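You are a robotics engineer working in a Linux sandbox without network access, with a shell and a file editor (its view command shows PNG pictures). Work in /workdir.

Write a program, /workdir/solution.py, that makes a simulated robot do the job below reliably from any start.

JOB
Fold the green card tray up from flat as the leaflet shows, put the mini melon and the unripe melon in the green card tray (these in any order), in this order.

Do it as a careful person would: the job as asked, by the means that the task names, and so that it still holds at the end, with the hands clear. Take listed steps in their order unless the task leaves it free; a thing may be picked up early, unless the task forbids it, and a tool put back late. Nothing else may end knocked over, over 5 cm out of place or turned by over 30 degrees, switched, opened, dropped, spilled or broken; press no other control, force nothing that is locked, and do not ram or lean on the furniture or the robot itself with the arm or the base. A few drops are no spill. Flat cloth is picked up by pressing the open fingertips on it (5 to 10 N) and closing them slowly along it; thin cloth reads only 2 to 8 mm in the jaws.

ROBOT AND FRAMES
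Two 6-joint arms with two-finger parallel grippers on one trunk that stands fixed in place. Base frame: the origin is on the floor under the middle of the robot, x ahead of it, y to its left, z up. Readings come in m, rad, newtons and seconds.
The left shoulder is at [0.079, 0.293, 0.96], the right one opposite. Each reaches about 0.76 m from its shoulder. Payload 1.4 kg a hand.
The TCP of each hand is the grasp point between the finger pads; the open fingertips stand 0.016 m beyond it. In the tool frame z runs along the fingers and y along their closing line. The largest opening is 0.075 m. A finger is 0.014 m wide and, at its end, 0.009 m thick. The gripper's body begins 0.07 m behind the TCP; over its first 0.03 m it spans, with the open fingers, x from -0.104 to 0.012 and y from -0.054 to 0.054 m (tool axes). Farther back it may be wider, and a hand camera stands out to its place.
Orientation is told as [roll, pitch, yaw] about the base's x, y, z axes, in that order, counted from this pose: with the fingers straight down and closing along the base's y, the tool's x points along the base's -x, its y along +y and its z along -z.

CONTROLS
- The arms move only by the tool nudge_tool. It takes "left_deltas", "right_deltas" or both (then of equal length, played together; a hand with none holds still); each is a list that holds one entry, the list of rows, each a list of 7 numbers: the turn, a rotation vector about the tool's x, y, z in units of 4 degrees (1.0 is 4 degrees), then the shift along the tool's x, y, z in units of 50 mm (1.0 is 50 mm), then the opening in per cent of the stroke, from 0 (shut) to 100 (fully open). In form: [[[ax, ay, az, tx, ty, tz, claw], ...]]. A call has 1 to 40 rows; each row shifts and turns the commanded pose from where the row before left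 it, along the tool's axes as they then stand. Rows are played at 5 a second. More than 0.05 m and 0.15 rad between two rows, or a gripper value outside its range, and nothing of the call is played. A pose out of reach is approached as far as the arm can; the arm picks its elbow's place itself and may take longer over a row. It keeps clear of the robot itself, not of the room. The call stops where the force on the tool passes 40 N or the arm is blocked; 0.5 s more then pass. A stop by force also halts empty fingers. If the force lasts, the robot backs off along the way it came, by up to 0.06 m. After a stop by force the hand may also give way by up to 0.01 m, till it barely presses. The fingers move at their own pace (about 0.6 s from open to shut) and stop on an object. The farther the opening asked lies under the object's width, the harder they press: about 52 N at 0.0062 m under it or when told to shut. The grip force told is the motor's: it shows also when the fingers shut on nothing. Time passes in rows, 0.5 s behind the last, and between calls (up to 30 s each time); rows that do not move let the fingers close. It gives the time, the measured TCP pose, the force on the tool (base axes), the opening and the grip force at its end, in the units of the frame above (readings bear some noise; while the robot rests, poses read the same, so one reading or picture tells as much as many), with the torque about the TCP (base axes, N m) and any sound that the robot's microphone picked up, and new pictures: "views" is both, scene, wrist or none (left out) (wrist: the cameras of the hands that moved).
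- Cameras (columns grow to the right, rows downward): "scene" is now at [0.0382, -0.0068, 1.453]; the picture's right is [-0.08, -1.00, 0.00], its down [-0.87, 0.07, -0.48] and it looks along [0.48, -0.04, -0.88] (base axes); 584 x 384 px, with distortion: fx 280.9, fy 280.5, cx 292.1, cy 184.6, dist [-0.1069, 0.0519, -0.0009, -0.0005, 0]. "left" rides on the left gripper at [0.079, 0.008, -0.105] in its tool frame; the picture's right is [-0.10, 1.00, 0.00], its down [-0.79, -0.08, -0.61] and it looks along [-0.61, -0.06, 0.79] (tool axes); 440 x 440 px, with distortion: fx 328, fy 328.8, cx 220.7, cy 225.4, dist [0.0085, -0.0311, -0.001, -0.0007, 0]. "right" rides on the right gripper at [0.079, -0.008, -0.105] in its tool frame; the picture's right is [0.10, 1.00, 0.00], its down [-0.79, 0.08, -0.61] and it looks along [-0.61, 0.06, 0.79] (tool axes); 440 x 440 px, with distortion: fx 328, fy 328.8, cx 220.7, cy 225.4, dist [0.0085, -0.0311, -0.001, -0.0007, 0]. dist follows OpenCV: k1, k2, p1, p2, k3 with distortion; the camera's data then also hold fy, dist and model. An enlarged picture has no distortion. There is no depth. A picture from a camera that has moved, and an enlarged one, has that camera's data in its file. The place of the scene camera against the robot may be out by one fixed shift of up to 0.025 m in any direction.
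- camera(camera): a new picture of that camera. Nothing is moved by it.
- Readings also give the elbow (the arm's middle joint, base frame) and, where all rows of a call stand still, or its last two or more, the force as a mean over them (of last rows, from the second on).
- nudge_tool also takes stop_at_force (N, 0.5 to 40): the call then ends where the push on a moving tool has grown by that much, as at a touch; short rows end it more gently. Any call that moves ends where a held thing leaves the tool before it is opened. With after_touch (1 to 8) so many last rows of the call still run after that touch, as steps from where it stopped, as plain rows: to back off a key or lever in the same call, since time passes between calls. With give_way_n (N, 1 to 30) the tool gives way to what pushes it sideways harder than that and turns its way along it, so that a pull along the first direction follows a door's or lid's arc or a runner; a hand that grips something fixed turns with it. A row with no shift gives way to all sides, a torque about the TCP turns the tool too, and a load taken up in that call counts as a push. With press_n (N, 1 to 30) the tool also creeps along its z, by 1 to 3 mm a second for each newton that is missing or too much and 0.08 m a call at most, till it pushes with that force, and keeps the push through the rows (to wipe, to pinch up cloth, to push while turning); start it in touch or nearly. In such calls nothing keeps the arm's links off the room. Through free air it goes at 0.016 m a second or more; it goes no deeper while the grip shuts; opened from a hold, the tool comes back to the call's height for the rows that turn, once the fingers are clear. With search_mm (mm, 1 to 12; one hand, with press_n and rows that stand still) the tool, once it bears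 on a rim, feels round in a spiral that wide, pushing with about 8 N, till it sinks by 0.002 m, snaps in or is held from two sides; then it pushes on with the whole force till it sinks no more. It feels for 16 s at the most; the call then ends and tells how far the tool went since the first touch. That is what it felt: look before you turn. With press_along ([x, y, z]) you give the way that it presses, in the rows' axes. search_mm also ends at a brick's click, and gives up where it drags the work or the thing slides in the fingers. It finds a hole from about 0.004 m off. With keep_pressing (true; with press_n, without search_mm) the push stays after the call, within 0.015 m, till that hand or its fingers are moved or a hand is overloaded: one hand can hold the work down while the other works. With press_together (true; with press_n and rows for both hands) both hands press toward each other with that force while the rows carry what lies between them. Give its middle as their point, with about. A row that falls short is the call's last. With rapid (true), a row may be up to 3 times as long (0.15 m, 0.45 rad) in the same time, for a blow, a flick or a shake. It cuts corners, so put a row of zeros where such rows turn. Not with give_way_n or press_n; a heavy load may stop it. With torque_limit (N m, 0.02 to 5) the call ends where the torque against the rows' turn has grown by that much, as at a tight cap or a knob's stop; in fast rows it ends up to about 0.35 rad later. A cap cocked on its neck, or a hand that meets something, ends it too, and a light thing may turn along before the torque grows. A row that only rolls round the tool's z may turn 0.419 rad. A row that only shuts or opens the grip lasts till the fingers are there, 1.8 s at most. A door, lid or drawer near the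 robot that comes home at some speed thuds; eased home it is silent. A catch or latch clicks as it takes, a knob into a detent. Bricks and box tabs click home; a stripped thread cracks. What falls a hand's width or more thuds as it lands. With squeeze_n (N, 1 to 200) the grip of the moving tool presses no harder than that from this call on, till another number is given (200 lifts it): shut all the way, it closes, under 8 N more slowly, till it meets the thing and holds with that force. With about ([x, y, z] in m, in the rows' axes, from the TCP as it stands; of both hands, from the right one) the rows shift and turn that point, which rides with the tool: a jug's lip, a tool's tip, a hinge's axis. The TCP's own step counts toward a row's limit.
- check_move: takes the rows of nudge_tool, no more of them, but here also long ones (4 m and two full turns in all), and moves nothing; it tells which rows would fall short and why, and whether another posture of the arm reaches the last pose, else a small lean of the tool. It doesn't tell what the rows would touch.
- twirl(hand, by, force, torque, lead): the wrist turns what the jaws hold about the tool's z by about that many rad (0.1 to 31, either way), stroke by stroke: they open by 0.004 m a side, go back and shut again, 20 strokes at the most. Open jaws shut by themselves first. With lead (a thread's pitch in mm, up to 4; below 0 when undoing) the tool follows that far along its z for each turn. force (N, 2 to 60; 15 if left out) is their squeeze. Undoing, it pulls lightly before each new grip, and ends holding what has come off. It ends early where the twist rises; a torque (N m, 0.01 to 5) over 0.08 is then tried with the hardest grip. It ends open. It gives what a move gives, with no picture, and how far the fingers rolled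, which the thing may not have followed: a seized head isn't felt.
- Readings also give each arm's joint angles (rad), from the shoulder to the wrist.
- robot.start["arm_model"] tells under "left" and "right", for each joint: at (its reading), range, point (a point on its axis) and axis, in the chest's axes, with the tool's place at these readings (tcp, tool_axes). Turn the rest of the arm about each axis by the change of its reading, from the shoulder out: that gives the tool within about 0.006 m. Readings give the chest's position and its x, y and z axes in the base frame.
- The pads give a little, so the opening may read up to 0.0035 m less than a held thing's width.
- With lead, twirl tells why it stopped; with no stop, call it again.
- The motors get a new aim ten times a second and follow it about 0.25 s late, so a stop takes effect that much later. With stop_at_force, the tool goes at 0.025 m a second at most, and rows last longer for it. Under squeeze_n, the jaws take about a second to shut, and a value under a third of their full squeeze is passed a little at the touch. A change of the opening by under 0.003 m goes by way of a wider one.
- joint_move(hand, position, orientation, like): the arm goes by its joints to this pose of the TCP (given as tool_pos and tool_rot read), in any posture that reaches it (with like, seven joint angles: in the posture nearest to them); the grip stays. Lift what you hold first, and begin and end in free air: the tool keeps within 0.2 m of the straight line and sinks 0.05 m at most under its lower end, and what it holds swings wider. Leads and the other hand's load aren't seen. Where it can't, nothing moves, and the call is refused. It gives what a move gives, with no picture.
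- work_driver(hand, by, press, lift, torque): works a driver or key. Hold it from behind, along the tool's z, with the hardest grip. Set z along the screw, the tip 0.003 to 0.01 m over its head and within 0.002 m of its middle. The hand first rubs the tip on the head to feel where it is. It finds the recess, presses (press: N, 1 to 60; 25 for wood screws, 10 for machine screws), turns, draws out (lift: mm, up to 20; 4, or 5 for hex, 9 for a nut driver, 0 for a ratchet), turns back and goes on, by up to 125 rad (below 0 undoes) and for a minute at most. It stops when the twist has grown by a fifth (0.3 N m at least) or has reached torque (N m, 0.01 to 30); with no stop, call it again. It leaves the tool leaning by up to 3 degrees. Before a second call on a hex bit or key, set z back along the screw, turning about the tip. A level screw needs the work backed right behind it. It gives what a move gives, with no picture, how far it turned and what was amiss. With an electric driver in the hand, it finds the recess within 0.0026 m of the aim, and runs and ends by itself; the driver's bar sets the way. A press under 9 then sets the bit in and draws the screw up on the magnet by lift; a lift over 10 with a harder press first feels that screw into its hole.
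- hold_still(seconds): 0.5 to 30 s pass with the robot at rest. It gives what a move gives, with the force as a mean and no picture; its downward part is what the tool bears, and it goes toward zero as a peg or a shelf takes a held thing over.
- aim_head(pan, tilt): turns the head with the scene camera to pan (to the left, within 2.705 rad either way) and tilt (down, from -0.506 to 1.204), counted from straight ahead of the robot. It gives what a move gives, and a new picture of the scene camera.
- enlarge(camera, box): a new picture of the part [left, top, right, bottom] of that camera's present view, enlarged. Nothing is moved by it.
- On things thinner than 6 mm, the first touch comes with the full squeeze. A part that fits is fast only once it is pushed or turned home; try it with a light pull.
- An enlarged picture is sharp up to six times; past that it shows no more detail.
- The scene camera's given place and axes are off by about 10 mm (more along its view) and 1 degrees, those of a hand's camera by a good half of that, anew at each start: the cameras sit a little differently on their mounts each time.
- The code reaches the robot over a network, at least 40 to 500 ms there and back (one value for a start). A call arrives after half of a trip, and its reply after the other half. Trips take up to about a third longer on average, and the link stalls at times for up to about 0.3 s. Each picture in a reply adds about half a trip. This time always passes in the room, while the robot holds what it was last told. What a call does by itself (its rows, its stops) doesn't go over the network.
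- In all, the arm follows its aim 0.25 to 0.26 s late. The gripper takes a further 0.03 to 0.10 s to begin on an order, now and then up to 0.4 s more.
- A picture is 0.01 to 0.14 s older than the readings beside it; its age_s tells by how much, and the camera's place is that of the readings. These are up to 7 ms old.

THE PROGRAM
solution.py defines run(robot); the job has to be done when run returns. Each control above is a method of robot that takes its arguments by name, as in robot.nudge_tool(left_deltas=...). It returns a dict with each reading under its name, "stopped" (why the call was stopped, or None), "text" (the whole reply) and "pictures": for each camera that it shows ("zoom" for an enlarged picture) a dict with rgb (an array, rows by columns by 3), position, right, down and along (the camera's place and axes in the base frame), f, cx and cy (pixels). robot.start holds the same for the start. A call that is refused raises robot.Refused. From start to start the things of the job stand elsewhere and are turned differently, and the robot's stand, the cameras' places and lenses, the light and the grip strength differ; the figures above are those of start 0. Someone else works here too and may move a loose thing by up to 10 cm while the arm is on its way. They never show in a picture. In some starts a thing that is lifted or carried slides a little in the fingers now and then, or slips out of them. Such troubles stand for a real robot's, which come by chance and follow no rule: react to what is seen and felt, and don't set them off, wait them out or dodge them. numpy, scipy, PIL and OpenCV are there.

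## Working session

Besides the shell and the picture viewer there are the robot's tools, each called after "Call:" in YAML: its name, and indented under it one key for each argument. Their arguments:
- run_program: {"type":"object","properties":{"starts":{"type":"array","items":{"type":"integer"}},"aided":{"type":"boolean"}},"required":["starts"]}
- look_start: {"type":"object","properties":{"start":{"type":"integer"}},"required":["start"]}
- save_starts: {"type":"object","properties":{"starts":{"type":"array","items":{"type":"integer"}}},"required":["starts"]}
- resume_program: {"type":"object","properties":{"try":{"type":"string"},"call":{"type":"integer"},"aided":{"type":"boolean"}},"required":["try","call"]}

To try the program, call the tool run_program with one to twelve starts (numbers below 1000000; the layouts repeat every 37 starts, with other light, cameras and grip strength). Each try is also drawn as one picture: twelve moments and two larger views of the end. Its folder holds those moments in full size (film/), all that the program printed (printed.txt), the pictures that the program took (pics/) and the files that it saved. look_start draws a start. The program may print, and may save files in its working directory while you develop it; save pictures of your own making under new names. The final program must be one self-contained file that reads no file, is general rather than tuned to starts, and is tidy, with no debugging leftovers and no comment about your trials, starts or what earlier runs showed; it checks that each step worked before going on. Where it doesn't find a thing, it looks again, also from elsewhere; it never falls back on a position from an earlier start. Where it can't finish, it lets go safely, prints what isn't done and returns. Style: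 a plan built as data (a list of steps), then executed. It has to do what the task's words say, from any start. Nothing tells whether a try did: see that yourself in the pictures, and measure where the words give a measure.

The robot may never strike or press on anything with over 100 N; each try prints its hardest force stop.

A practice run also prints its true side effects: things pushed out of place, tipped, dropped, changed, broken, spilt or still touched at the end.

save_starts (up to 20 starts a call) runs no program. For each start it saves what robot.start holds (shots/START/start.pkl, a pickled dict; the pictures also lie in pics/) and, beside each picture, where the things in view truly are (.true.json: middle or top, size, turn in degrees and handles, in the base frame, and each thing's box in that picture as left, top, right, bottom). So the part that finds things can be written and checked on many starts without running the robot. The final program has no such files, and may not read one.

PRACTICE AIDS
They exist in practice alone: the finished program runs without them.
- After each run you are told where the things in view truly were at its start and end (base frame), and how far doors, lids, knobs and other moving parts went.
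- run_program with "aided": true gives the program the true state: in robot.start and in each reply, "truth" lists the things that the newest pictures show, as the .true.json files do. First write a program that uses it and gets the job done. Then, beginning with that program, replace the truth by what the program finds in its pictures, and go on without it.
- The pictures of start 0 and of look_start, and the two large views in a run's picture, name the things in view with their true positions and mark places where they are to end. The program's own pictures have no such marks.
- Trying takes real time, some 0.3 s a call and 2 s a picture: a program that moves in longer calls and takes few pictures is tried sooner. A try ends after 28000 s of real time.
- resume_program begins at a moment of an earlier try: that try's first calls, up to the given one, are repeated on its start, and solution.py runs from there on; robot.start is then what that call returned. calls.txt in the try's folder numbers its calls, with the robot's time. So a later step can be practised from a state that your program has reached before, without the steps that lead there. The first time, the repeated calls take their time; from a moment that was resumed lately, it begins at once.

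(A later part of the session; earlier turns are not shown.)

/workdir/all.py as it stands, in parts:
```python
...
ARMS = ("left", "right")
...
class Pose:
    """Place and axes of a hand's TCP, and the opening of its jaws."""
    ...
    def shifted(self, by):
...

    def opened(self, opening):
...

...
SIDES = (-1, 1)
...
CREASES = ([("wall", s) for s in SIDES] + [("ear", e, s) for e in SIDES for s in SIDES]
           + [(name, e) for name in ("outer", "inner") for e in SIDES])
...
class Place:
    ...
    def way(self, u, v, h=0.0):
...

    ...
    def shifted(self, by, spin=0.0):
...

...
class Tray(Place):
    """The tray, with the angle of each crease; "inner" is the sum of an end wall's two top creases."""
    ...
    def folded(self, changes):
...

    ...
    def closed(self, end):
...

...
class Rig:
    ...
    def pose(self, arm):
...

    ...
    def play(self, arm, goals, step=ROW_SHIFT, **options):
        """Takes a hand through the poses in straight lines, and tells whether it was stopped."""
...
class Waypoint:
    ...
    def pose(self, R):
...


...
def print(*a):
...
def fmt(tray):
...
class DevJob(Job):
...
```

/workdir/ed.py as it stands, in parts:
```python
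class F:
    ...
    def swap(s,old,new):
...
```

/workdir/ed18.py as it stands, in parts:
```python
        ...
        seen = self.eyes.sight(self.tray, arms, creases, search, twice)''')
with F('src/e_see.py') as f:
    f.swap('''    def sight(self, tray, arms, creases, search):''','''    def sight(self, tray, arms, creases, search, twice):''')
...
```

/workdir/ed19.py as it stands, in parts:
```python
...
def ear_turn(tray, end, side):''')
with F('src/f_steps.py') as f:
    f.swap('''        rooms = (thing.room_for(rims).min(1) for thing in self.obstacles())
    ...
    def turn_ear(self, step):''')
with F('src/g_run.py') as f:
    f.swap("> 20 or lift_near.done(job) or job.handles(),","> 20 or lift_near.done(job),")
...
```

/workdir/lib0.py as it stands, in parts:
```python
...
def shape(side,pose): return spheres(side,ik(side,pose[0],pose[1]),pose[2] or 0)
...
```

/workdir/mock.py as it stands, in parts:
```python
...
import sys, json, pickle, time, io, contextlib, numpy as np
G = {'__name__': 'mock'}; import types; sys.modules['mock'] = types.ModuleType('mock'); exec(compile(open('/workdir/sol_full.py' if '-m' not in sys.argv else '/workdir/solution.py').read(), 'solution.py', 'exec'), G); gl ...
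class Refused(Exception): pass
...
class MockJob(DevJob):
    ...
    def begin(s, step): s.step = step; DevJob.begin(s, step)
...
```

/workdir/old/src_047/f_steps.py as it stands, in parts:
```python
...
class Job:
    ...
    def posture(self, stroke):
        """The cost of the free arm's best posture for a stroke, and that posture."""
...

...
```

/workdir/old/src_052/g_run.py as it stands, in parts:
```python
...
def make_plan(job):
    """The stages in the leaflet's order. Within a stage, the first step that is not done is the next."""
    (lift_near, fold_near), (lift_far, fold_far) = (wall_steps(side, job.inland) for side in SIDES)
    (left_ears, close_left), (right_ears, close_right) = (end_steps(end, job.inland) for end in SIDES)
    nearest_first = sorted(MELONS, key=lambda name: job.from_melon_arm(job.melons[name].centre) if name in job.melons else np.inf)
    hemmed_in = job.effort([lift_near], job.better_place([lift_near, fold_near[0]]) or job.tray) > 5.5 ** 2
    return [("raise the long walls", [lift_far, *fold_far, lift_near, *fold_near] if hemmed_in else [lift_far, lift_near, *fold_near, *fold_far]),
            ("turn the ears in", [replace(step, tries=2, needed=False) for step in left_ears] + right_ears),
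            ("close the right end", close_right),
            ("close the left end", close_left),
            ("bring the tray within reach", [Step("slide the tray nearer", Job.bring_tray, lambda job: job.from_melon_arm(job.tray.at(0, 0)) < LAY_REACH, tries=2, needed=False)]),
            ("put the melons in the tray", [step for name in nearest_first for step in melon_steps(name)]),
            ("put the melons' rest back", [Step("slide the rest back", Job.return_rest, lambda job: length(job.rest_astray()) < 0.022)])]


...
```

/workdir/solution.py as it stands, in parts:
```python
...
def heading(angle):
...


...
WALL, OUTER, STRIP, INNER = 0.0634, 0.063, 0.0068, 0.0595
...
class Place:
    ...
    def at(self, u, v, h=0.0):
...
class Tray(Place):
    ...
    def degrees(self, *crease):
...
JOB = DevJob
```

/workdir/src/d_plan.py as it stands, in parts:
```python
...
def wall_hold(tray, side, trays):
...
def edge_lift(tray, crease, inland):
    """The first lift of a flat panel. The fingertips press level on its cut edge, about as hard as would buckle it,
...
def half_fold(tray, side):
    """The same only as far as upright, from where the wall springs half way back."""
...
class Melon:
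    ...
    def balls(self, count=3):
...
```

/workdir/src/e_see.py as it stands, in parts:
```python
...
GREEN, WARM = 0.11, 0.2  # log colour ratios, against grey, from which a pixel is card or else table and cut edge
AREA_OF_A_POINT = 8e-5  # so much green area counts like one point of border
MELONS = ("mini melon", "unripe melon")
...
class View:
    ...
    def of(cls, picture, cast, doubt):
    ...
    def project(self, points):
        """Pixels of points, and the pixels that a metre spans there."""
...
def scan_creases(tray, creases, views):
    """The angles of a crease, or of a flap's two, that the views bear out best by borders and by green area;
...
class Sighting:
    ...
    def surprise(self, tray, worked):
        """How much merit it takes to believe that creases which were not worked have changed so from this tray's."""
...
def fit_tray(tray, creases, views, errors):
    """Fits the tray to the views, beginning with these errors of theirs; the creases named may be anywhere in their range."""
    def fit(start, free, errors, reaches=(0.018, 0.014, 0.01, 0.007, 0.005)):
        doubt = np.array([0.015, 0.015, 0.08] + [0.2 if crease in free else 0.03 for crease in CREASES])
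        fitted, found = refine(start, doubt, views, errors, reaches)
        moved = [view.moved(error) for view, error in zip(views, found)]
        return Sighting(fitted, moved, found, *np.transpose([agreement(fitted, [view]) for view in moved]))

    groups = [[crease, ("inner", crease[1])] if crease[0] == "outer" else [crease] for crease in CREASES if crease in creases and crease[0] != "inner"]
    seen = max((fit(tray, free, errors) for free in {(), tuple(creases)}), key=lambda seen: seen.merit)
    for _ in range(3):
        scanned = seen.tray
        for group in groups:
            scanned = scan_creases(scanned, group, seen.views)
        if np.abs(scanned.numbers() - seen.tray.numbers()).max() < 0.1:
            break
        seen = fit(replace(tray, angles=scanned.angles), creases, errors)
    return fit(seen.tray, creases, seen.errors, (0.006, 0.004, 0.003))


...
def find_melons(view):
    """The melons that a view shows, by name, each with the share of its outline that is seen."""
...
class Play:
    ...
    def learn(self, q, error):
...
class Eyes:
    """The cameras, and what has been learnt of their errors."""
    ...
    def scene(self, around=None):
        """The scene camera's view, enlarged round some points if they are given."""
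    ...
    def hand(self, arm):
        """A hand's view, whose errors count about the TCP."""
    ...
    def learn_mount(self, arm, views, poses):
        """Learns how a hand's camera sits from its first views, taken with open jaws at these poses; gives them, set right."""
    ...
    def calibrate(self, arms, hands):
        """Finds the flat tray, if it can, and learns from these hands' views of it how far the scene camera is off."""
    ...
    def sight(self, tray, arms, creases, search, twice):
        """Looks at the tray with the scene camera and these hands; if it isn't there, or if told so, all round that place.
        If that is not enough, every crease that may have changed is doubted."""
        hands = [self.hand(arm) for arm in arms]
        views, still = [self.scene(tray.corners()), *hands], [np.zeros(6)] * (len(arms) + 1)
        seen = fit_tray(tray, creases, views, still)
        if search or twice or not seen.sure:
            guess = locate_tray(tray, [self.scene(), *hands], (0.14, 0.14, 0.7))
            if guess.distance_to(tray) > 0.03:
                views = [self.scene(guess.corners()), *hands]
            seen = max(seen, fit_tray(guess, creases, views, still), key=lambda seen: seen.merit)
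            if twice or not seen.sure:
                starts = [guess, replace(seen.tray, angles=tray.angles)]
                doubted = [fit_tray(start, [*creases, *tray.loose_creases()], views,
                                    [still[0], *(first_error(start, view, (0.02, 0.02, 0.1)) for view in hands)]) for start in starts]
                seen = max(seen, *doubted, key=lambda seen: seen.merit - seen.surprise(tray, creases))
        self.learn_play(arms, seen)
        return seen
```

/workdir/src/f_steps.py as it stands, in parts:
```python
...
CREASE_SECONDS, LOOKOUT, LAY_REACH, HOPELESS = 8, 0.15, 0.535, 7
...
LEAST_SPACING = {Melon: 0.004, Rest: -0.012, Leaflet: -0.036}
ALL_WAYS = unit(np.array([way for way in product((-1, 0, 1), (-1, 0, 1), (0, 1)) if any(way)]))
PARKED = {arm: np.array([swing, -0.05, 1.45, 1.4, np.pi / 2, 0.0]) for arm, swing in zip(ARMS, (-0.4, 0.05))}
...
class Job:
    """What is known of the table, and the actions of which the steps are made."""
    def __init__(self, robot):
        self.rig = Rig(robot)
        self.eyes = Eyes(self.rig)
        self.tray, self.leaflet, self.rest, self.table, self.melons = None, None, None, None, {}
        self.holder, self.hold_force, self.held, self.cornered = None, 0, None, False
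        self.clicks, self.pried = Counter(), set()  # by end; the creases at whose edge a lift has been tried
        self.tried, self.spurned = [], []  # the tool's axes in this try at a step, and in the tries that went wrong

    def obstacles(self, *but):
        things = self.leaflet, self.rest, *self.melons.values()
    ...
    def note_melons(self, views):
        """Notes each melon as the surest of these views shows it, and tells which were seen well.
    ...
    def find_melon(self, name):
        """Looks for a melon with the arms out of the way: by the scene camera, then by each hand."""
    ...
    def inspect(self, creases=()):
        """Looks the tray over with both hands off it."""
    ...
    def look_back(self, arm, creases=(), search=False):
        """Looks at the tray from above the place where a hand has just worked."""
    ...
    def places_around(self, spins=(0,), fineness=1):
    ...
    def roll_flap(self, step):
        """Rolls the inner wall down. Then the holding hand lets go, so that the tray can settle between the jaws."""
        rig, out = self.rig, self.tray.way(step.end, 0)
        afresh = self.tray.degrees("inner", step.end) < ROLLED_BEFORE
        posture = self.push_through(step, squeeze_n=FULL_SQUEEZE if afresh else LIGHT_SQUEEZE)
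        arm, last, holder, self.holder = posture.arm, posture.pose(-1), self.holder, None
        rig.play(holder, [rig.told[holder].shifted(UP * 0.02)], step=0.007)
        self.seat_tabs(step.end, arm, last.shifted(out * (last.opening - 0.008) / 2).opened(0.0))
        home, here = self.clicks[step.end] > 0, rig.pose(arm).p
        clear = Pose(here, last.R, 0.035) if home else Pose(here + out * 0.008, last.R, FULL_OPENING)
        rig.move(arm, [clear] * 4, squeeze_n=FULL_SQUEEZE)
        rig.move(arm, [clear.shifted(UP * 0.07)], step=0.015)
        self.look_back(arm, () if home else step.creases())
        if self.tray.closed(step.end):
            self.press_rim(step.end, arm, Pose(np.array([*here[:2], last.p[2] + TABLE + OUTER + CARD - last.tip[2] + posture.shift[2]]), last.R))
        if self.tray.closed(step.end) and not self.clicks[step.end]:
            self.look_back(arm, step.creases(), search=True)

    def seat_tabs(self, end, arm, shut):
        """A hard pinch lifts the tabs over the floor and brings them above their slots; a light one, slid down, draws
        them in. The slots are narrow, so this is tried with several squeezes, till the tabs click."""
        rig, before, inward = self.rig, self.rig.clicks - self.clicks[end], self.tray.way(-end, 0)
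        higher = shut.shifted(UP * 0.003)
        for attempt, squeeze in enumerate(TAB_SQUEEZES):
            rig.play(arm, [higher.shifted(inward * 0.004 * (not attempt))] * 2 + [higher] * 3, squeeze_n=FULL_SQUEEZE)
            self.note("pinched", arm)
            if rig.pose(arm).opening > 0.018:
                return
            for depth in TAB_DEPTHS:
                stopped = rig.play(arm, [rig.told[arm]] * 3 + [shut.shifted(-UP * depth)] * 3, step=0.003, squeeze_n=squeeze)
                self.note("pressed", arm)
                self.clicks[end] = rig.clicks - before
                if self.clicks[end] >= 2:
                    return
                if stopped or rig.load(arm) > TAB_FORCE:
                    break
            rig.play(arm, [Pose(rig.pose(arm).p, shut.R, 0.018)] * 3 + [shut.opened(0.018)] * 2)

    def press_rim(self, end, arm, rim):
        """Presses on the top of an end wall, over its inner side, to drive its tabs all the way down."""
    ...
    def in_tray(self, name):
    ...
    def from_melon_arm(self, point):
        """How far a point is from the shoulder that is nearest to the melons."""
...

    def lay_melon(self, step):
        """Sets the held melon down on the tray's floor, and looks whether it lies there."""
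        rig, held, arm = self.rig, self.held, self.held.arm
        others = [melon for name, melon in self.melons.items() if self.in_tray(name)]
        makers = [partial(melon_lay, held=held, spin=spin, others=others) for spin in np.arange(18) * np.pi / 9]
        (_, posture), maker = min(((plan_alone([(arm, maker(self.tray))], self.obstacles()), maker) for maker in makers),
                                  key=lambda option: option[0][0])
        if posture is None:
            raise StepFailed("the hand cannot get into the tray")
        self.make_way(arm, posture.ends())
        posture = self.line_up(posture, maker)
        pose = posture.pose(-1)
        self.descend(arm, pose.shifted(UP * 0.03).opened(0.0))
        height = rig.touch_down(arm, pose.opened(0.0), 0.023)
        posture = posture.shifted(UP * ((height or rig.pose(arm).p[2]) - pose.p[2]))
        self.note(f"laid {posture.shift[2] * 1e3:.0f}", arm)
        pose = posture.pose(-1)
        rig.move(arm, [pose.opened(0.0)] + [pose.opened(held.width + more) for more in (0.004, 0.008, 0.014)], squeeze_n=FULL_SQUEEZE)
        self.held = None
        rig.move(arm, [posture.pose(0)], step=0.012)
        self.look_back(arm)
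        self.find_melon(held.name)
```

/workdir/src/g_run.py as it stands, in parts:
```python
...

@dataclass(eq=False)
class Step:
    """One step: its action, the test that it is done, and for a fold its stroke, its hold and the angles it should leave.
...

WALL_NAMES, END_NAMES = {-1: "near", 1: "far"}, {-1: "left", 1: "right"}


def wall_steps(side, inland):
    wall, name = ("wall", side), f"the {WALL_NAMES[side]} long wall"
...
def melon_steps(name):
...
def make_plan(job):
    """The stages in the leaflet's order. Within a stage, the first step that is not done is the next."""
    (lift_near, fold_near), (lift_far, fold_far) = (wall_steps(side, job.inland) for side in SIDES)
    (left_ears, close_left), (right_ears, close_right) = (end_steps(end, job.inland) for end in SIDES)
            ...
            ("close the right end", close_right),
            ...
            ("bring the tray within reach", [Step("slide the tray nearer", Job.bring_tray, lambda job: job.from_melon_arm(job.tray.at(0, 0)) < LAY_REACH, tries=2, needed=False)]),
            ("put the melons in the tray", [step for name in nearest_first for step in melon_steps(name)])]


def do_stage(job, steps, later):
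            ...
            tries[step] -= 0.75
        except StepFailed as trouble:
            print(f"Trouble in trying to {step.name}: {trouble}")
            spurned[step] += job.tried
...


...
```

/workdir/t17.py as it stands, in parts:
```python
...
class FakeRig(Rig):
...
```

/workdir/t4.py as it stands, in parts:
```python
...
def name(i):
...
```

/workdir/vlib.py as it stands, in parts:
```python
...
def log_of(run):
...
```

```bash
cd /workdir; cat ed.py; cat > e80.py <<'E'
from ed import F
with F('src/e_see.py') as f:
    f.swap('''@dataclass
class Sighting:''','''def scan_all(tray, creases, views):
    for crease in CREASES:
        if crease in creases and crease[0] != "inner":
            tray = scan_creases(tray, [crease, ("inner", crease[1])] if crease[0] == "outer" else [crease], views)
    return tray


@dataclass
class Sighting:''')
    f.swap('''    groups = [[crease, ("inner", crease[1])] if crease[0] == "outer" else [crease] for crease in CREASES if crease in creases and crease[0] != "inner"]
''','')
    f.swap('''        scanned = seen.tray
        for group in groups:
            scanned = scan_creases(scanned, group, seen.views)
''','''        scanned = scan_all(seen.tray, creases, seen.views)
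''')
    f.swap('''        If that is not enough, every crease that may have changed is doubted."""
        hands =''','''        If that is not enough, every crease that may have changed is doubted, and last the place along the tray's length,
        where one cross edge is easily taken for another."""
        def likeliest(*sightings):
            return max(sightings, key=lambda seen: seen.merit - seen.surprise(tray, creases))

        hands =''')
    f.swap('''                seen = max(seen, *doubted, key=lambda seen: seen.merit - seen.surprise(tray, creases))
''','''                seen = likeliest(seen, *doubted)
        if not seen.sure:
            starts = [scan_all(tray.shifted(tray.way(u, 0)), creases, views) for u in (-0.014, 0, 0.014)]
            seen = likeliest(seen, *(fit_tray(start, creases, views, still) for start in starts))
''')
with F('src/f_steps.py') as f:
    f.swap('''        self.seat_tabs(step.end, arm, last.shifted(out * (last.opening - 0.008) / 2).opened(0.0))
''','''        if not self.seat_tabs(step.end, arm, last.shifted(out * (last.opening - 0.008) / 2).opened(0.0)):
            self.tray = self.tray.folded(dict(zip(step.result, np.radians([50, 85]))))
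''')
    f.swap('''        them in. The slots are narrow, so this is tried with several squeezes, till the tabs click."""''',
           '''        them in. The slots are narrow, so this is tried with several squeezes, till the tabs click.
        Tells whether what the jaws pinch is as thick as a folded end wall."""''')
    f.swap('''            if rig.pose(arm).opening > 0.018:
                return
''','''            if not 0.0055 < rig.pose(arm).opening < 0.018:
                return False
''')
    f.swap('''                if self.clicks[end] >= 2:
                    return
''','''                if self.clicks[end] >= 2:
                    return True
''')
    f.swap('''            rig.play(arm, [Pose(rig.pose(arm).p, shut.R, 0.018)] * 3 + [shut.opened(0.018)] * 2)
''','''            rig.play(arm, [Pose(rig.pose(arm).p, shut.R, 0.018)] * 3 + [shut.opened(0.018)] * 2)
        return True
''')
    f.swap('''        self.tried, self.spurned = [], []  # the tool's axes in this try at a step, and in the tries that went wrong
''','''        self.tried, self.spurned = [], []  # the tool's axes in this try at a step, and in the tries that went wrong
        self.reviewed = False
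''')
    f.swap('''        self.look_back(arm)
        self.find_melon(held.name)
''','''        self.look_back(arm)
        self.find_melon(held.name)

    # ---- the last look

    def review(self, _):
        """Looks the finished work over, and tells what is amiss with it."""
        self.inspect(list(product(("outer", "inner"), SIDES)))
        self.note_melons([self.eyes.scene()])
        faults = [f"the {END_NAMES[end]} end does not look closed" for end in SIDES if not self.tray.closed(end)]
        faults += [f"the tabs of the {END_NAMES[end]} end were not heard to click home" for end in SIDES if self.clicks[end] < 2]
        faults += [f"the {name} is not in the tray" for name in MELONS if not self.in_tray(name)]
        print(f"Not done: {'; '.join(faults)}." if faults else "The tray is folded and both melons are in it.")
        self.reviewed = True
''')
    f.swap('''ALL_WAYS =''','''WALL_NAMES, END_NAMES = {-1: "near", 1: "far"}, {-1: "left", 1: "right"}
ALL_WAYS =''')
with F('src/g_run.py') as f:
    f.swap('''WALL_NAMES, END_NAMES = {-1: "near", 1: "far"}, {-1: "left", 1: "right"}


''','')
    f.swap('''for step in melon_steps(name)])]''','''for step in melon_steps(name)]),
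            ("the last look", [Step("look the work over", Job.review, lambda job: job.reviewed, tries=2)])]''')
E
python3 e80.py; cat > t74.py <<'E'
"""replay only the poor looks of runs with the new Eyes"""
exec(open('t17.py').read().split("if __name__")[0])
def one(job):
    run,limit=job
    L=log_of(run); FakeRig.N=int(run.split('start')[1]); rig=FakeRig(L); eyes=Eyes(rig); eyes.casts=rig.casts; out=[run]
    last=next(it for it in L if it[0]=='calibrate')[1]; pics=[n for n in range(1,last+1) if rig.calls[n][5]]
    arms=[];hands=[]
    for arm in ARMS:
        V=[];P=[]
        for n in pics:
            if rig.calls[n][3]['camera']==arm: rig.span=[n]; V.append(eyes.hand(arm)); P.append(rig.pose(arm))
        for v in eyes.learn_mount(arm,V[-3:],P[-3:]): arms.append(arm); hands.append(v)
    rig.span=pics; seen=eyes.calibrate(arms,hands)
    for it in [it for it in L if it[0]=='sight']:
        _,first,last,guess,arms,creases,search,serr,mounts,got,errs,share,true=it
        if share>.7:
            if share>.8:
                for a,e in zip(arms,errs[1:]):
                    n=next(n for n in range(first,last+1) if rig.calls[n][3].get('camera')==a); eyes.plays[a].learn(np.delete(rig.calls[n][4][a+'_joint angles'],2),e)
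            continue
        if limit==0: break
        limit-=1
        rig.span=[n for n in range(first,last+1) if rig.calls[n][5]]; t=time.time()
        s=eyes.sight(Tray.of(guess),arms,creases,search,False)
        out.append(f"  {first} {len(creases)} old {share:.2f} {fmt(Tray.of(got))}\n        new {s.share:.2f} {fmt(s.tray)} {time.time()-t:.0f}s")
    return '\n'.join(out)
from multiprocessing import Pool
for out in Pool(2).imap(one,[('061_start346',3),('061_start315',6),('061_start316',5),('059_start307',5)]): print(out,flush=True)
E
time python3 t74.py
```

```text
class F:
    def __init__(s,p): s.p='/workdir/'+p; s.t=open(s.p).read()
    def __enter__(s): return s
    def __exit__(s,e,*a):
        if e is None: open(s.p,'w').write(s.t)
    def swap(s,old,new):
        assert s.t.count(old)==1,(s.t.count(old),old); s.t=s.t.replace(old,new)
    def between(s,a,b,new):
        assert s.t.count(a)==1,(s.t.count(a),a)
        i=s.t.index(a); j=s.t.index(b,i) if b else len(s.t); s.t=s.t[:i]+new+s.t[j:]
061_start346
  210 3 old 0.65 (0.361,0.008,-82) W85,99 [-1 E-7,-6 O3 I-1] [+1 E-4,4 O2 I-3]
        new 0.65 (0.361,0.008,-82) W85,99 [-1 E-7,-6 O3 I-1] [+1 E-4,4 O2 I-3] 9s
  479 4 old 0.62 (0.335,0.036,-73) W85,89 [-1 E94,74 O-1 I1] [+1 E88,94 O64 I54]
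        new 0.83 (0.330,0.056,-73) W85,89 [-1 E89,96 O-2 I1] [+1 E88,95 O43 I76] 62s
  485 0 old 0.65 (0.339,0.040,-73) W81,93 [-1 E68,75 O-1 I1] [+1 E89,89 O63 I28]
        new 0.66 (0.330,0.056,-73) W85,89 [-1 E93,74 O-2 I1] [+1 E88,95 O65 I54] 17s
061_start315
  146 3 old 0.64 (0.407,0.099,-81) W48,99 [-1 E-15,6 O0 I-1] [+1 E-28,9 O2 I-2]
        new 0.64 (0.407,0.099,-81) W48,99 [-1 E-15,6 O0 I-1] [+1 E-28,9 O2 I-2] 12s
  155 0 old 0.54 (0.402,0.100,-81) W50,98 [-1 E-14,6 O-1 I-1] [+1 E-5,0 O3 I-2]
        new 0.54 (0.402,0.100,-81) W50,98 [-1 E-14,6 O-1 I-1] [+1 E-1,0 O3 I-2] 6s
  159 0 old 0.54 (0.402,0.100,-81) W50,98 [-1 E-14,5 O-1 I-1] [+1 E-5,0 O3 I-2]
        new 0.54 (0.402,0.100,-81) W50,98 [-1 E-15,5 O-1 I-1] [+1 E-5,0 O3 I-2] 3s
  169 0 old 0.63 (0.458,0.157,-92) W50,90 [-1 E-7,5 O-1 I-1] [+1 E-4,2 O4 I-1]
        new 0.63 (0.458,0.157,-92) W50,90 [-1 E-8,5 O-1 I-1] [+1 E-4,2 O4 I-1] 5s
  174 0 old 0.58 (0.459,0.159,-92) W50,91 [-1 E-7,6 O1 I0] [+1 E-4,3 O4 I-1]
        new 0.58 (0.458,0.158,-92) W50,90 [-1 E-7,6 O0 I-1] [+1 E-4,4 O4 I-1] 3s
  184 0 old 0.64 (0.459,0.158,-92) W50,91 [-1 E-7,6 O1 I0] [+1 E-4,3 O4 I-1]
        new 0.64 (0.460,0.159,-92) W50,91 [-1 E-7,6 O1 I0] [+1 E-4,3 O4 I-1] 3s
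061_start316
  326 0 old 0.66 (0.395,0.113,-86) W89,75 [-1 E93,95 O0 I4] [+1 E-4,92 O-1 I2]
        new 0.66 (0.394,0.113,-86) W89,75 [-1 E93,95 O0 I4] [+1 E-4,92 O-1 I2] 4s
  512 0 old 0.67 (0.401,0.101,-85) W90,88 [-1 E92,95 O91 I180] [+1 E89,93 O90 I180]
        new 0.67 (0.401,0.101,-85) W89,88 [-1 E92,95 O91 I180] [+1 E89,93 O90 I180] 2s
  529 0 old 0.63 (0.400,0.103,-85) W89,89 [-1 E92,95 O91 I180] [+1 E89,93 O91 I180]
        new 0.63 (0.400,0.103,-85) W89,89 [-1 E92,95 O91 I180] [+1 E89,93 O91 I180] 2s
  559 0 old 0.60 (0.400,0.101,-85) W89,89 [-1 E92,95 O90 I180] [+1 E89,93 O92 I180]
        new 0.60 (0.400,0.101,-85) W89,89 [-1 E92,95 O90 I180] [+1 E89,93 O92 I180] 2s
  573 0 old 0.68 (0.400,0.103,-85) W89,89 [-1 E92,95 O89 I180] [+1 E89,93 O92 I180]
        new 0.68 (0.400,0.103,-85) W89,89 [-1 E92,95 O89 I180] [+1 E89,93 O92 I180] 2s
059_start307
  539 0 old 0.55 (0.381,0.044,-79) W89,95 [-1 E101,2 O0 I2] [+1 E97,95 O89 I180]
        new 0.55 (0.381,0.044,-79) W89,95 [-1 E101,2 O0 I2] [+1 E97,95 O89 I180] 3s
  675 0 old 0.66 (0.374,0.042,-83) W91,92 [-1 E99,97 O91 I180] [+1 E97,95 O91 I180]
        new 0.66 (0.374,0.042,-83) W91,92 [-1 E99,97 O91 I180] [+1 E97,95 O91 I180] 2s
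  691 0 old 0.65 (0.372,0.044,-83) W90,92 [-1 E99,97 O91 I180] [+1 E97,95 O91 I180]
        new 0.66 (0.372,0.045,-83) W90,92 [-1 E99,97 O91 I180] [+1 E97,95 O91 I180] 2s
  748 0 old 0.53 (0.373,0.043,-83) W90,93 [-1 E99,97 O92 I180] [+1 E97,95 O92 I180]
        new 0.53 (0.373,0.043,-83) W90,93 [-1 E99,97 O92 I180] [+1 E97,95 O92 I180] 2s
  762 0 old 0.67 (0.373,0.045,-83) W90,93 [-1 E99,97 O91 I180] [+1 E97,95 O93 I180]
        new 0.66 (0.373,0.045,-83) W90,93 [-1 E99,97 O91 I180] [+1 E97,95 O92 I180] 2s
real	1m44.370s
user	2m59.499s
sys	0m14.316s
```

```bash
cd /workdir; cat > final.sh <<'E'
#!/bin/bash
cd /workdir; cat src/*.py | sed -E '/^ *(self|job)\.note\(/d; /^ *job\.begin\(/d; s/JOB\(robot\)/Job(robot)/; s/except Moved as trouble:/except Moved:/' > solution.py; python3 -m py_compile solution.py
E
chmod +x final.sh; ./final.sh; python3 -m pyflakes solution.py 2>&1 | head; wc solution.py; awk 'length>150' solution.py | wc -l; cat > unused.py <<'E'
import ast,re,collections
s=open('/workdir/solution.py').read(); t=ast.parse(s)
words=collections.Counter(re.findall(r'[A-Za-z_][A-Za-z_0-9]*',re.sub(r'"""[\s\S]*?"""|#.*','',s)))
for n in ast.walk(t):
    if isinstance(n,(ast.FunctionDef,ast.ClassDef)) and words[n.name]<2 and not n.name.startswith('__'): print('unused def',n.name)
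    if isinstance(n,ast.FunctionDef):
        loads={x.id for x in ast.walk(n) if isinstance(x,ast.Name) and isinstance(x.ctx,ast.Load)}
        for x in ast.walk(n):
            if isinstance(x,ast.Name) and isinstance(x.ctx,ast.Store) and x.id not in loads and x.id!='_': print('unused local',n.name,x.id)
        for a in n.args.args:
            if a.arg not in loads and a.arg not in('self','cls','_'): print('unused arg',n.name,a.arg)
for n in t.body:
    if isinstance(n,(ast.Assign,)):
        for x in ast.walk(n):
            if isinstance(x,ast.Name) and isinstance(x.ctx,ast.Store) and words[x.id]<2: print('unused const',x.id)
    if isinstance(n,(ast.Import,ast.ImportFrom)):
        for a in n.names:
            if words[a.asname or a.name]<2: print('unused import',a.name)
E
python3 unused.py; grep -n "print(" solution.py; grep -niE "trial|start [0-9]|earlier run|debug|todo|truth|open\(" solution.py; cat mock.py | head -80
```

```text
python3.13: No module named pyflakes
  2317  15344 125100 solution.py
16
unused def run
unused arg lay_melon step
2175:        print(f"Not done: {'; '.join(faults)}." if faults else "The tray is folded and both melons are in it.")
2300:            print(f"Trouble in trying to {step.name}: {trouble}")
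2316:        print(f"Stopped: {trouble}. Not done: {'; '.join(title for title, _ in plan)}.")
"""Kinematic smoke test: python3 mock.py START [-v].  Strokes are assumed to work, the eyes are faked (-e: real eyes on the start pictures)."""
import os; os.environ['OMP_NUM_THREADS']=os.environ['OPENBLAS_NUM_THREADS']='1'
import sys, json, pickle, time, io, contextlib, numpy as np
G = {'__name__': 'mock'}; import types; sys.modules['mock'] = types.ModuleType('mock'); exec(compile(open('/workdir/sol_full.py' if '-m' not in sys.argv else '/workdir/solution.py').read(), 'solution.py', 'exec'), G); globals().update({k: v for k, v in G.items() if not k.startswith('__') and k != 'print'})
class Refused(Exception): pass
class Robot:
    Refused = Refused
    def __init__(s, N):
        s.start = pickle.load(open(f'/workdir/shots/{N}/start.pkl', 'rb')); s.clock = 0; s.calls = 0; s.N = N; s.least = 0; s.heard = ''
        s.things = {t['name'].replace('green card tray ', ''): t for c in ('scene', 'left', 'right') for t in json.load(open(f'/workdir/shots/{N}/pics/000_{c}.true.json'))['things']}
        s.P = {a: Pose(np.array(s.start[a+'_tool_pos']), Rotation.from_euler('xyz', s.start[a+'_tool_rot']).as_matrix() @ TOOL_DOWN, .075) for a in ARMS}
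    def reply(s, stopped=None, **k):
        s.calls += 1; r = dict(stopped=stopped, text='', clock=s.clock, heard=s.heard, **k); s.heard = ''
        for a, P in s.P.items():
            P = P.shifted(UP * max(0, TABLE - P.tip[2]))
            q = joints_for(a, P)
            if joint_room(q) < -0.03:
                far = 0
                while np.isnan(q).any(): P = P.shifted(-.002 * unit(P.p - ARM_BASE[a])); q = joints_for(a, P); far += 2
                print('   MOCK out of range', a, far or q.round(2))
            r.update({a+'_tool_pos': list(P.p), a+'_tool_rot': list(Rotation.from_matrix(P.R @ TOOL_DOWN).as_euler('xyz')), a+'_gripper_width': max(P.opening, s.least),
                      a+'_joint angles': list(np.insert(q, 2, 0)), a+'_wrist_force': [0, 0, 3000 * max(0, TABLE - s.P[a].tip[2]) + 9 * (s.least > 0 and P.p[2] < TABLE + .036)], a+'_finger_force': 0})
        return r
    def nudge_tool(s, squeeze_n=None, **k):
        s.clock += .7
        if squeeze_n: s.least = .053 * (squeeze_n == MELON_SQUEEZE)
        for a in ARMS:
            for row in k.get(a+'_deltas', [[]])[0]:
                row = np.array(row); P = s.P[a]; s.clock += .2
                assert len(k[a+'_deltas'][0]) <= 40 and length(row[3:6]) <= 1 and length(row[:3])*np.radians(4) <= .15 and np.isfinite(row).all(), row
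                s.P[a] = P = Pose(P.p + P.R @ row[3:6]*.05, P.R @ turn(row[:3]*np.radians(4)), row[6]*.00075)
        return s.reply()
    def joint_move(s, hand, position, **k): s.clock += 1; s.P[hand] = Pose(np.array(position), s.P[hand].R, s.P[hand].opening); return s.reply()
    def hold_still(s, seconds): s.clock += seconds; return s.reply()
    def camera(s, camera): return s.reply(pictures={camera: s.start['pictures'][camera]})
    def enlarge(s, camera, box): return s.reply(pictures={'zoom': s.start['pictures'][camera]})
class MockJob(DevJob):
    def __init__(s, robot):
        DevJob.__init__(s, robot); T = robot.things; e = s.eyes
        s.true = {k: Melon(np.array(T[k]['centre']), np.radians(T[k]['yaw'])) for k in MELONS}
        if '-e' in sys.argv: return
        e.hand = e.scene = lambda *a: e.whole_scene
        V = replace(e.whole_scene, error=np.zeros(6))
        e.calibrate = lambda arms, hands: Sighting(tray_from_truth(T), [V]*7, None, np.full(7, 99), np.full(7, 99))
        e.sight = lambda tray, arms, *a: Sighting(tray, [V]*(1+len(arms)), None, np.full(1, 99), np.full(1, 99))
        G['find_leaflet'] = lambda *a: Leaflet(*pickle.load(open('/workdir/leaf.pkl', 'rb'))[robot.N % 37])
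        if os.environ.get('LEAF'): x, y, w = map(float, os.environ['LEAF'].split(',')); G['find_leaflet'] = lambda *a: Leaflet(np.array([x, y, TABLE]), heading(np.radians(w)))
        if os.environ.get('TRAY'): X, Y, W = map(float, os.environ['TRAY'].split(',')); e.calibrate = lambda arms, hands: Sighting(Tray(X, Y, np.radians(W)), [V]*7, None, np.full(7, 99), np.full(7, 99))
        def fake_table(views, tray):
            tabs = pickle.load(open('/workdir/tabs.pkl', 'rb')); N = robot.N % 37
            if N in tabs: return tabs[N]
            if N == 26: return tabs[6]
            n = heading(np.pi/4); h = tabs[21][:, 0]
            return np.float32(h + n[:2] * min((tray.corners() @ n).min() + .01 - (h @ n[:2]).min(), .01))[:, None]
        G['find_table'] = fake_table
        G['find_melons'] = lambda *a: {k: (m, 1) for k, m in s.true.items() if not (s.held and s.held.name == k)}
    def note(s, tag, arm):
        if tag == 'rolled': k = s.step.melon; s.true[k] = s.true[k].shifted(s.way_to_roll(k) * .034); print('MOCK roll', s.step.name[9], s.rig.reply['clock'] // 1)
        if tag == 'pressed': s.rig.clicks += 2
        if tag.startswith('laid'): s.true[s.held.name] = Melon(s.rig.pose(arm).p + s.rig.pose(arm).R @ s.held.offset + UP * .014, np.arctan2(*s.rig.pose(arm).R[1::-1, 0]))
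        DevJob.note(s, tag, arm)
    def begin(s, step): s.step = step; DevJob.begin(s, step)
    def get_set(s, step):
        stroke = step.stroke(s.tray); s.costs.append(plan_hold(step.hold(s.tray, stroke.trays), stroke, s.obstacles())[0]); return DevJob.get_set(s, step)
    costs = []
G['JOB'] = MockJob; G['pushing'] = lambda arm, pose, force: pose
def one(N):
    R = Robot(N); out = io.StringIO(); t0 = time.process_time(); MockJob.costs = []
    with contextlib.redirect_stdout(out):
        try: G['run'](R)
        except Exception: import traceback; print('Trouble', traceback.format_exc()[-700:].replace('\n', '\nTrouble '))
    text = out.getvalue(); t = tray_from_truth(R.things)
    if '-v' not in sys.argv: text = ' ; '.join(dict.fromkeys(l.replace('Trouble in trying to', '!')[:150].split('drag ')[-1] for l in text.split('\n') if any(w in l for w in ('Trouble', 'Stopped', 'MOCK', 'drag'))))
    return f"{N} {fmt(t)[:18]} {R.clock:.0f}s cpu {time.process_time()-t0:.0f} costs {' '.join(f'{c:.0f}' for c in MockJob.costs)} {text}"
if __name__ == '__main__':
    from multiprocessing import Pool
    Ns = [int(a) for a in sys.argv[1:] if a[0] != '-'] or range(37)
    for line in Pool(2).imap(one, Ns): print(line, flush=True)
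```

```bash
cd /workdir; python3 - <<'E'
from ed import F
with F('mock.py') as f:
    f.swap("a+'_gripper_width': max(P.opening, s.least),","a+'_gripper_width': max(P.opening, s.least, s.pinch),")
    f.swap("    Refused = Refused\n","    Refused = Refused; pinch = 0\n")
    f.swap("    def begin(s, step):","    def seat_tabs(s, *a):\n        s.rig.robot.pinch = .008\n        try: return DevJob.seat_tabs(s, *a)\n        finally: s.rig.robot.pinch = 0\n    def begin(s, step):")
with F('src/f_steps.py') as f:
    f.swap("def lay_melon(self, step):","def lay_melon(self, _):")
E
grep -n '.\{146,\}' src/*.py | grep -v "\.note(" | cut -c1-230
```

```text
src/d_plan.py:98:        return np.min([np.ones(balls.shape[:-2]), *(tray.room_for(balls[..., :HAND_END, :], ("floor", *self.touches)).min(-1) for tray in self.trays)], 0)
src/d_plan.py:226:                  [tray, *(tray.folded({("wall", side): np.radians(angle)}) for angle in (90, 112, 132, 150))], (("wall", side), ("ear", -1, side), ("ear", 1, side)),
src/d_plan.py:362:    return Stroke(path, outward, [(np.zeros(3), 100 * (0.02 - over))], [(-np.tan(tilt), abs(tilt - 1.1)) for tilt in np.radians(np.arange(48, 77, 4))],
src/d_plan.py:375:    leans = [(-np.tan(held.pitch + tilt), toll) for tilt, toll in both_ways((0, 0), (0.2, 0.2), (0.4, 0.7), (0.6, 1.5), (0.85, 2.8)) if abs(held.pitch + tilt) < 1.2]
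src/d_plan.py:419:        return min(length((self.centre - ARM_BASE[arm])[:2]) - 0.675 - 0.045 * (outward_from(arm, self.centre) @ heading(self.yaw)) ** 2 for arm in ARMS)
src/d_plan.py:477:        above = np.stack([joints_for(arm, poses[i].shifted(UP * up - self.keys[i].lead * 0.015)) for i, up in ((-1, 0.04), (0, 0.04), (0, 0.085))], 1)
src/d_plan.py:483:        R, shift, cost, q, aims, openings, room = (values[room > 0.03] for values in (R, shift, cost, q, np.hstack([aims, above[:, 1:]]), openings, room))
src/e_see.py:222:        dark = (greenness[window] < 2 * GREEN) & (warmth[window] < 1.5 * WARM) & (brightness[window] < np.percentile(brightness[window][-15:], 14) + 0.5)
src/e_see.py:270:    panels = {"wall": [creases[0], ("ear", -1, end), ("ear", 1, end)], "ear": creases}.get(kind, [("outer", end), ("strip", end), ("inner", end)])
src/e_see.py:272:    gains = [view.card_map() * (1 - view.outline(tray, others)) / np.float32(AREA_OF_A_POINT * view.project(tray.at(0, 0, WALL))[1] ** 2) for view in views]
src/e_see.py:362:    inward = max(heading(np.radians(np.arange(-60, 61, 2))), key=lambda way: ((seen @ way < (seen @ way).min() + 0.012) & (seen[:, 0] > 0.27)).sum())
src/e_see.py:396:        if sights := [(melon, share) for melon, share in sights if share > 0.45 and (np.abs(melon.centre - [0.55, 0, MELON_HEIGHT]) < [0.5, 0.7, 0.045]).all()]:
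src/f_steps.py:460:        self.withdraw(step, posture.arm, [posture.pose(index) for index in range(len(posture.path) - 1, -1, -2) if posture.path[index].lead @ inward > 0])
src/f_steps.py:542:        return name in self.melons and (np.abs(self.tray.local(self.melons[name].centre)) < [HALF_LENGTH - 0.02, HALF_WIDTH - 0.012, 0.055]).all()
src/f_steps.py:551:        places = sorted(self.places_around(), key=lambda place: max(self.from_melon_arm(place.at(0, 0)), LAY_REACH - 0.025) + 0.3 * place.distance_to(self.tray))
src/f_steps.py:566:        seen = min((melon for melon, _ in find_melons(self.eyes.hand(arm)).values()), key=lambda melon: length(melon.centre - planned.centre), default=None)
src/g_run.py:32:    lift = Step(f"lift {name}", Job.lift_edge, lambda job: job.tray.degrees(*wall) > (8 if wall in job.pried else 36), lambda tray: edge_lift(tray, wall, inland),
src/g_run.py:68:        Step(f"lift the flap of {name}", Job.lift_edge, lifted, lambda tray: edge_lift(tray, outer, inland), hold, {outer: 6, inner: 6}, hold_force=22, tries=6),
src/g_run.py:87:    narrow = replace(fold_far[0], name="half raise the far long wall, to gain room", action=Job.half_fold_wall, stroke=lambda tray: half_fold(tray, 1),
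src/g_run.py:93:            ("bring the tray within reach", [Step("slide the tray nearer", Job.bring_tray, lambda job: job.from_melon_arm(job.tray.at(0, 0)) < LAY_REACH, tries=2, needed=False)]),
```

```bash
cd /workdir; ./final.sh; cp solution.py /tmp/before.py; cat > e81.py <<'E'
from ed import F
def wrap(path, *cuts):
    with F(path) as f:
        for before, after, indent in cuts:
            f.swap(before + ' ' + after, before + '\n' + ' ' * indent + after)
wrap('src/d_plan.py',
 ('return np.min([np.ones(balls.shape[:-2]),', '*(tray.room_for', 23),
 ('for angle in (90, 112, 132, 150))],', '(("wall", side)', 18),
 ('[(np.zeros(3), 100 * (0.02 - over))],', '[(-np.tan(tilt), abs', 18),
 ('(0.6, 1.5), (0.85, 2.8))', 'if abs(held.pitch', 13),
 ('@ heading(self.yaw)) ** 2', 'for arm in ARMS)', 19),
 ('self.keys[i].lead * 0.015))', 'for i, up in', 26),
 ('openings, room = (values[room > 0.03]', 'for values in', 51))
wrap('src/e_see.py',
 ('/ np.float32(AREA_OF_A_POINT * view.project(tray.at(0, 0, WALL))[1] ** 2)', 'for view in views]', 13),
 ('inward = max(heading(np.radians(np.arange(-60, 61, 2))),', 'key=lambda', 17),
 ('if sights := [(melon, share) for melon, share in sights', 'if share > 0.45', 22))
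wrap('src/f_steps.py',
 ('range(len(posture.path) - 1, -1, -2)', 'if posture.path[index]', 42),
 ('places = sorted(self.places_around(),', 'key=lambda place: max(self.from', 24),
 ('find_melons(self.eyes.hand(arm)).values()),', 'key=lambda melon', 19))
wrap('src/g_run.py',
 ('(8 if wall in job.pried else 36),', 'lambda tray: edge_lift', 16),
 ('edge_lift(tray, outer, inland), hold,', '{outer: 6', 13),
 ('action=Job.half_fold_wall,', 'stroke=lambda', 21),
 ('("bring the tray within reach",', '[Step(', 13),
 ('job.from_melon_arm(job.tray.at(0, 0)) < LAY_REACH,', 'tries=2', 19))
with F('src/g_run.py') as f:
    f.swap('''lambda tray: edge_lift(tray, wall, inland),
                lambda tray, trays: wall_hold(tray, side, trays), {wall: 18}''','''lambda tray: edge_lift(tray, wall, inland), lambda tray, trays: wall_hold(tray, side, trays), {wall: 18}''')
    f.swap('''half_fold(tray, 1),
                     done=lambda job: not job.cornered or job.tray.degrees("wall", 1) > 36, result=''','''half_fold(tray, 1), done=lambda job: not job.cornered or job.tray.degrees("wall", 1) > 36,
                     result=''')
with F('src/e_see.py') as f:
    f.swap('''        dark = (greenness[window] < 2 * GREEN) & (warmth[window] < 1.5 * WARM) & (brightness[window] < np.percentile(brightness[window][-15:], 14) + 0.5)
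''','''        dark = ((greenness[window] < 2 * GREEN) & (warmth[window] < 1.5 * WARM)
                & (brightness[window] < np.percentile(brightness[window][-15:], 14) + 0.5))
''')
E
python3 e81.py; ./final.sh; python3 - <<'E'
import ast
print(ast.dump(ast.parse(open('/tmp/before.py').read()))==ast.dump(ast.parse(open('/workdir/solution.py').read())))
E
./mk.sh dev.py; time python3 mock.py 26 27 28 29 30 31 32 33 34 35 36 0 | cut -c1-330
```

```text
True
Still running in the background as job /tmp/bash_jobs.1000/86fd51015fe3 (pid 12541).
```

```bash
sleep 120; cat /tmp/bash_jobs.1000/86fd51015fe3/stdout; ls /tmp/bash_jobs.1000/86fd51015fe3
```

```text
True
pid
stderr
stdout
waiter
```

```bash
ps aux | grep mock | head -5; sleep 45; cat /tmp/bash_jobs.1000/86fd51015fe3/stdout
```

```text
agent    12604  0.0  0.0   4320  2652 ?        S    04:48   0:00 grep mock
True
```

```bash
sleep 20; pkill -f mock.py; sleep 2; cat /tmp/bash_jobs.1000/86fd51015fe3/stdout
```

```text
True
26 (0.473,0.189,-79)  732s cpu 153 costs 2 4 3 2 3 1 2 1 3 0 0 1 0 0 1 to (0.443,0.159,-79) W ; to (0.390,0.089,-85) W
27 (0.359,0.165,-20)  749s cpu 167 costs 1 1 2 3 3 2 2 3 0 0 1 0 0 1 to (0.389,0.165,-20) W ; to (0.389,0.135,-10) W ; to (0.359,0.165,-80) W ; to (0.329,0.135,-80) W
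29 (0.408,0.117,-32)  753s cpu 132 costs 2 2 2 3 1 2 1 3 0 0 1 0 1 1 to (0.378,0.087,-12) W ; to (0.408,0.087,-82) W ; MOCK roll m 686.0 ; MOCK roll m 708.0
30 (0.322,0.105,-34)  727s cpu 170 costs 2 1 2 3 1 2 1 3 1 0 1 0 0 1 to (0.382,0.045,-34) W ; to (0.382,0.045,-14) W ; to (0.382,0.045,-84) W
31 (0.354,0.090,-59)  730s cpu 128 costs 1 1 2 3 1 2 1 3 0 0 1 0 0 1 to (0.354,0.030,-69) W ; to (0.354,0.000,-89) W ; to (0.384,0.000,-79) W
32 (0.462,0.202,-105) 810s cpu 163 costs 1 2 3 1 2 3 1 2 2 3 0 0 1 0 0 1 to (0.402,0.112,-105)  ; to (0.399,0.141,-73) W ; to (0.382,0.133,-85) W ; to (0.352,0.103,-85) W
33 (0.295,0.147,-30)  732s cpu 152 costs 3 1 2 3 1 2 1 3 1 0 1 0 0 1 to (0.385,0.147,-30) W ; to (0.385,0.087,-10) W ; to (0.385,0.087,-80) W ; MOCK roll u 685.0
34 (0.355,0.251,-13)  789s cpu 142 costs 1 1 2 3 3 2 1 2 0 0 1 0 0 1 to (0.385,0.161,-13) W ; to (0.385,0.131,-3) W8 ; to (0.385,0.131,-73) W ; to (0.385,0.131,-83) W ; to (0.385,0.101,-83) W ; MOCK roll u 723.0 ; MOCK roll u 744.0
36 (0.311,0.123,-60)  729s cpu 109 costs 2 2 2 3 3 1 2 2 3 0 0 1 0 0 1 to (0.359,0.159,-60) W ; to (0.329,0.159,-70) W ; to (0.359,0.039,-90) W
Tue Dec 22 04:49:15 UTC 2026
```

```bash
cd /workdir; sed -i 's/traceback.format_exc()\[-700:\]/traceback.format_exc()[:1500]/' mock.py; timeout 100 python3 mock.py 28 -v | grep -E "line [0-9]+, in" | cut -c1-150 | head
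```

```text
Trouble   File "/workdir/mock.py", line 74, in one
Trouble   File "solution.py", line 2344, in run
Trouble   File "solution.py", line 2435, in survey
Trouble   File "solution.py", line 1585, in survey
Trouble   File "solution.py", line 1585, in <genexpr>
Trouble   File "solution.py", line 1477, in learn_mount
Trouble   File "solution.py", line 1215, in mount_error
```

```bash
cd /workdir; python3 - <<'E'
from ed import F
with F('src/g_run.py') as f:
    f.swap('''    except StepFailed as trouble:
        print(f"Stopped:''','''    except (StepFailed, ArithmeticError, LookupError, ValueError, cv2.error) as trouble:
        print(f"Stopped:''')
E
./final.sh; python3 unused.py; mkdir -p old/src_062; cp src/*.py old/src_062/; cp solution.py old/final_062.py; tail -62 solution.py; grep -nE "note\(|JOB|begin\(" solution.py
```

```text
unused def run
    """The stages in the leaflet's order. Within a stage, the first step that is not done is the next."""
    (lift_near, fold_near), (lift_far, fold_far) = (wall_steps(side, job.inland) for side in SIDES)
    (left_ears, close_left), (right_ears, close_right) = (end_steps(end, job.inland) for end in SIDES)
    nearest_first = sorted(MELONS, key=lambda name: job.from_melon_arm(job.melons[name].centre) if name in job.melons else np.inf)
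    swing = Step("turn the blank aslant", Job.swing, lambda job: abs(np.degrees(job.tray.yaw) + 90) > 20 or lift_near.done(job),
                 blank_swing, pin_hold, also_moves=(("wall", 1),), swings=True, hold_force=7, tries=3, needed=False)
    narrow = replace(fold_far[0], name="half raise the far long wall, to gain room", action=Job.half_fold_wall,
                     stroke=lambda tray: half_fold(tray, 1), done=lambda job: not job.cornered or job.tray.degrees("wall", 1) > 36,
                     result={("wall", 1): 48}, tries=2, needed=False)
    return [("raise the long walls", [lift_far, swing, narrow, lift_near, *fold_near, *fold_far]),
            ("turn the ears in", [replace(step, tries=2, needed=False) for step in left_ears] + right_ears),
            ("close the right end", close_right),
            ("close the left end", close_left),
            ("bring the tray within reach",
             [Step("slide the tray nearer", Job.bring_tray, lambda job: job.from_melon_arm(job.tray.at(0, 0)) < LAY_REACH,
                   tries=2, needed=False)]),
            ("put the melons in the tray", [step for name in nearest_first for step in melon_steps(name)]),
            ("the last look", [Step("look the work over", Job.review, lambda job: job.reviewed, tries=2)])]


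def do_stage(job, steps, later):
    """Works through a stage, and backs off, looks and tries again where a step goes wrong. At its end the tray is looked over."""
    tries, spurned = Counter(), defaultdict(list)

    def pending(steps):
        return [step for step in steps if not step.done(job) and (step.needed or tries[step] < step.tries)]

    while pending(steps):
        step, *ahead = pending(steps) + pending(later) * bool(job.handles())
        if tries[step] >= step.tries:
            raise StepFailed(f"could not {step.name}")
        tries[step] += 1
        job.tried, job.spurned = [], spurned[step]
        try:
            if step.stroke:
                job.make_room([step, *(fold for fold in ahead if fold.stroke and (fold.needed or fold.swings))])
            step.action(job, step)
            if step.stroke and not pending(steps):
                job.inspect()
            elif step.stroke and tries[step] >= 2 and not step.done(job):
                job.inspect(step.creases())
        except Moved:
            tries[step] -= 0.75
        except StepFailed as trouble:
            print(f"Trouble in trying to {step.name}: {trouble}")
            spurned[step] += job.tried
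            job.back_off()
            with suppress(StepFailed):
                job.look(ARMS, [*step.creases(), *job.tray.loose_creases()], twice=True)


def run(robot):
    job, plan = Job(robot), [("the whole job", [])]
    try:
        job.survey()
        plan = make_plan(job)
        while plan:
            do_stage(job, plan[0][1], [step for _, steps in plan[1:] for step in steps])
            plan.pop(0)
    except (StepFailed, ArithmeticError, LookupError, ValueError, cv2.error) as trouble:
        print(f"Stopped: {trouble}. Not done: {'; '.join(title for title, _ in plan)}.")
    job.back_off()
```

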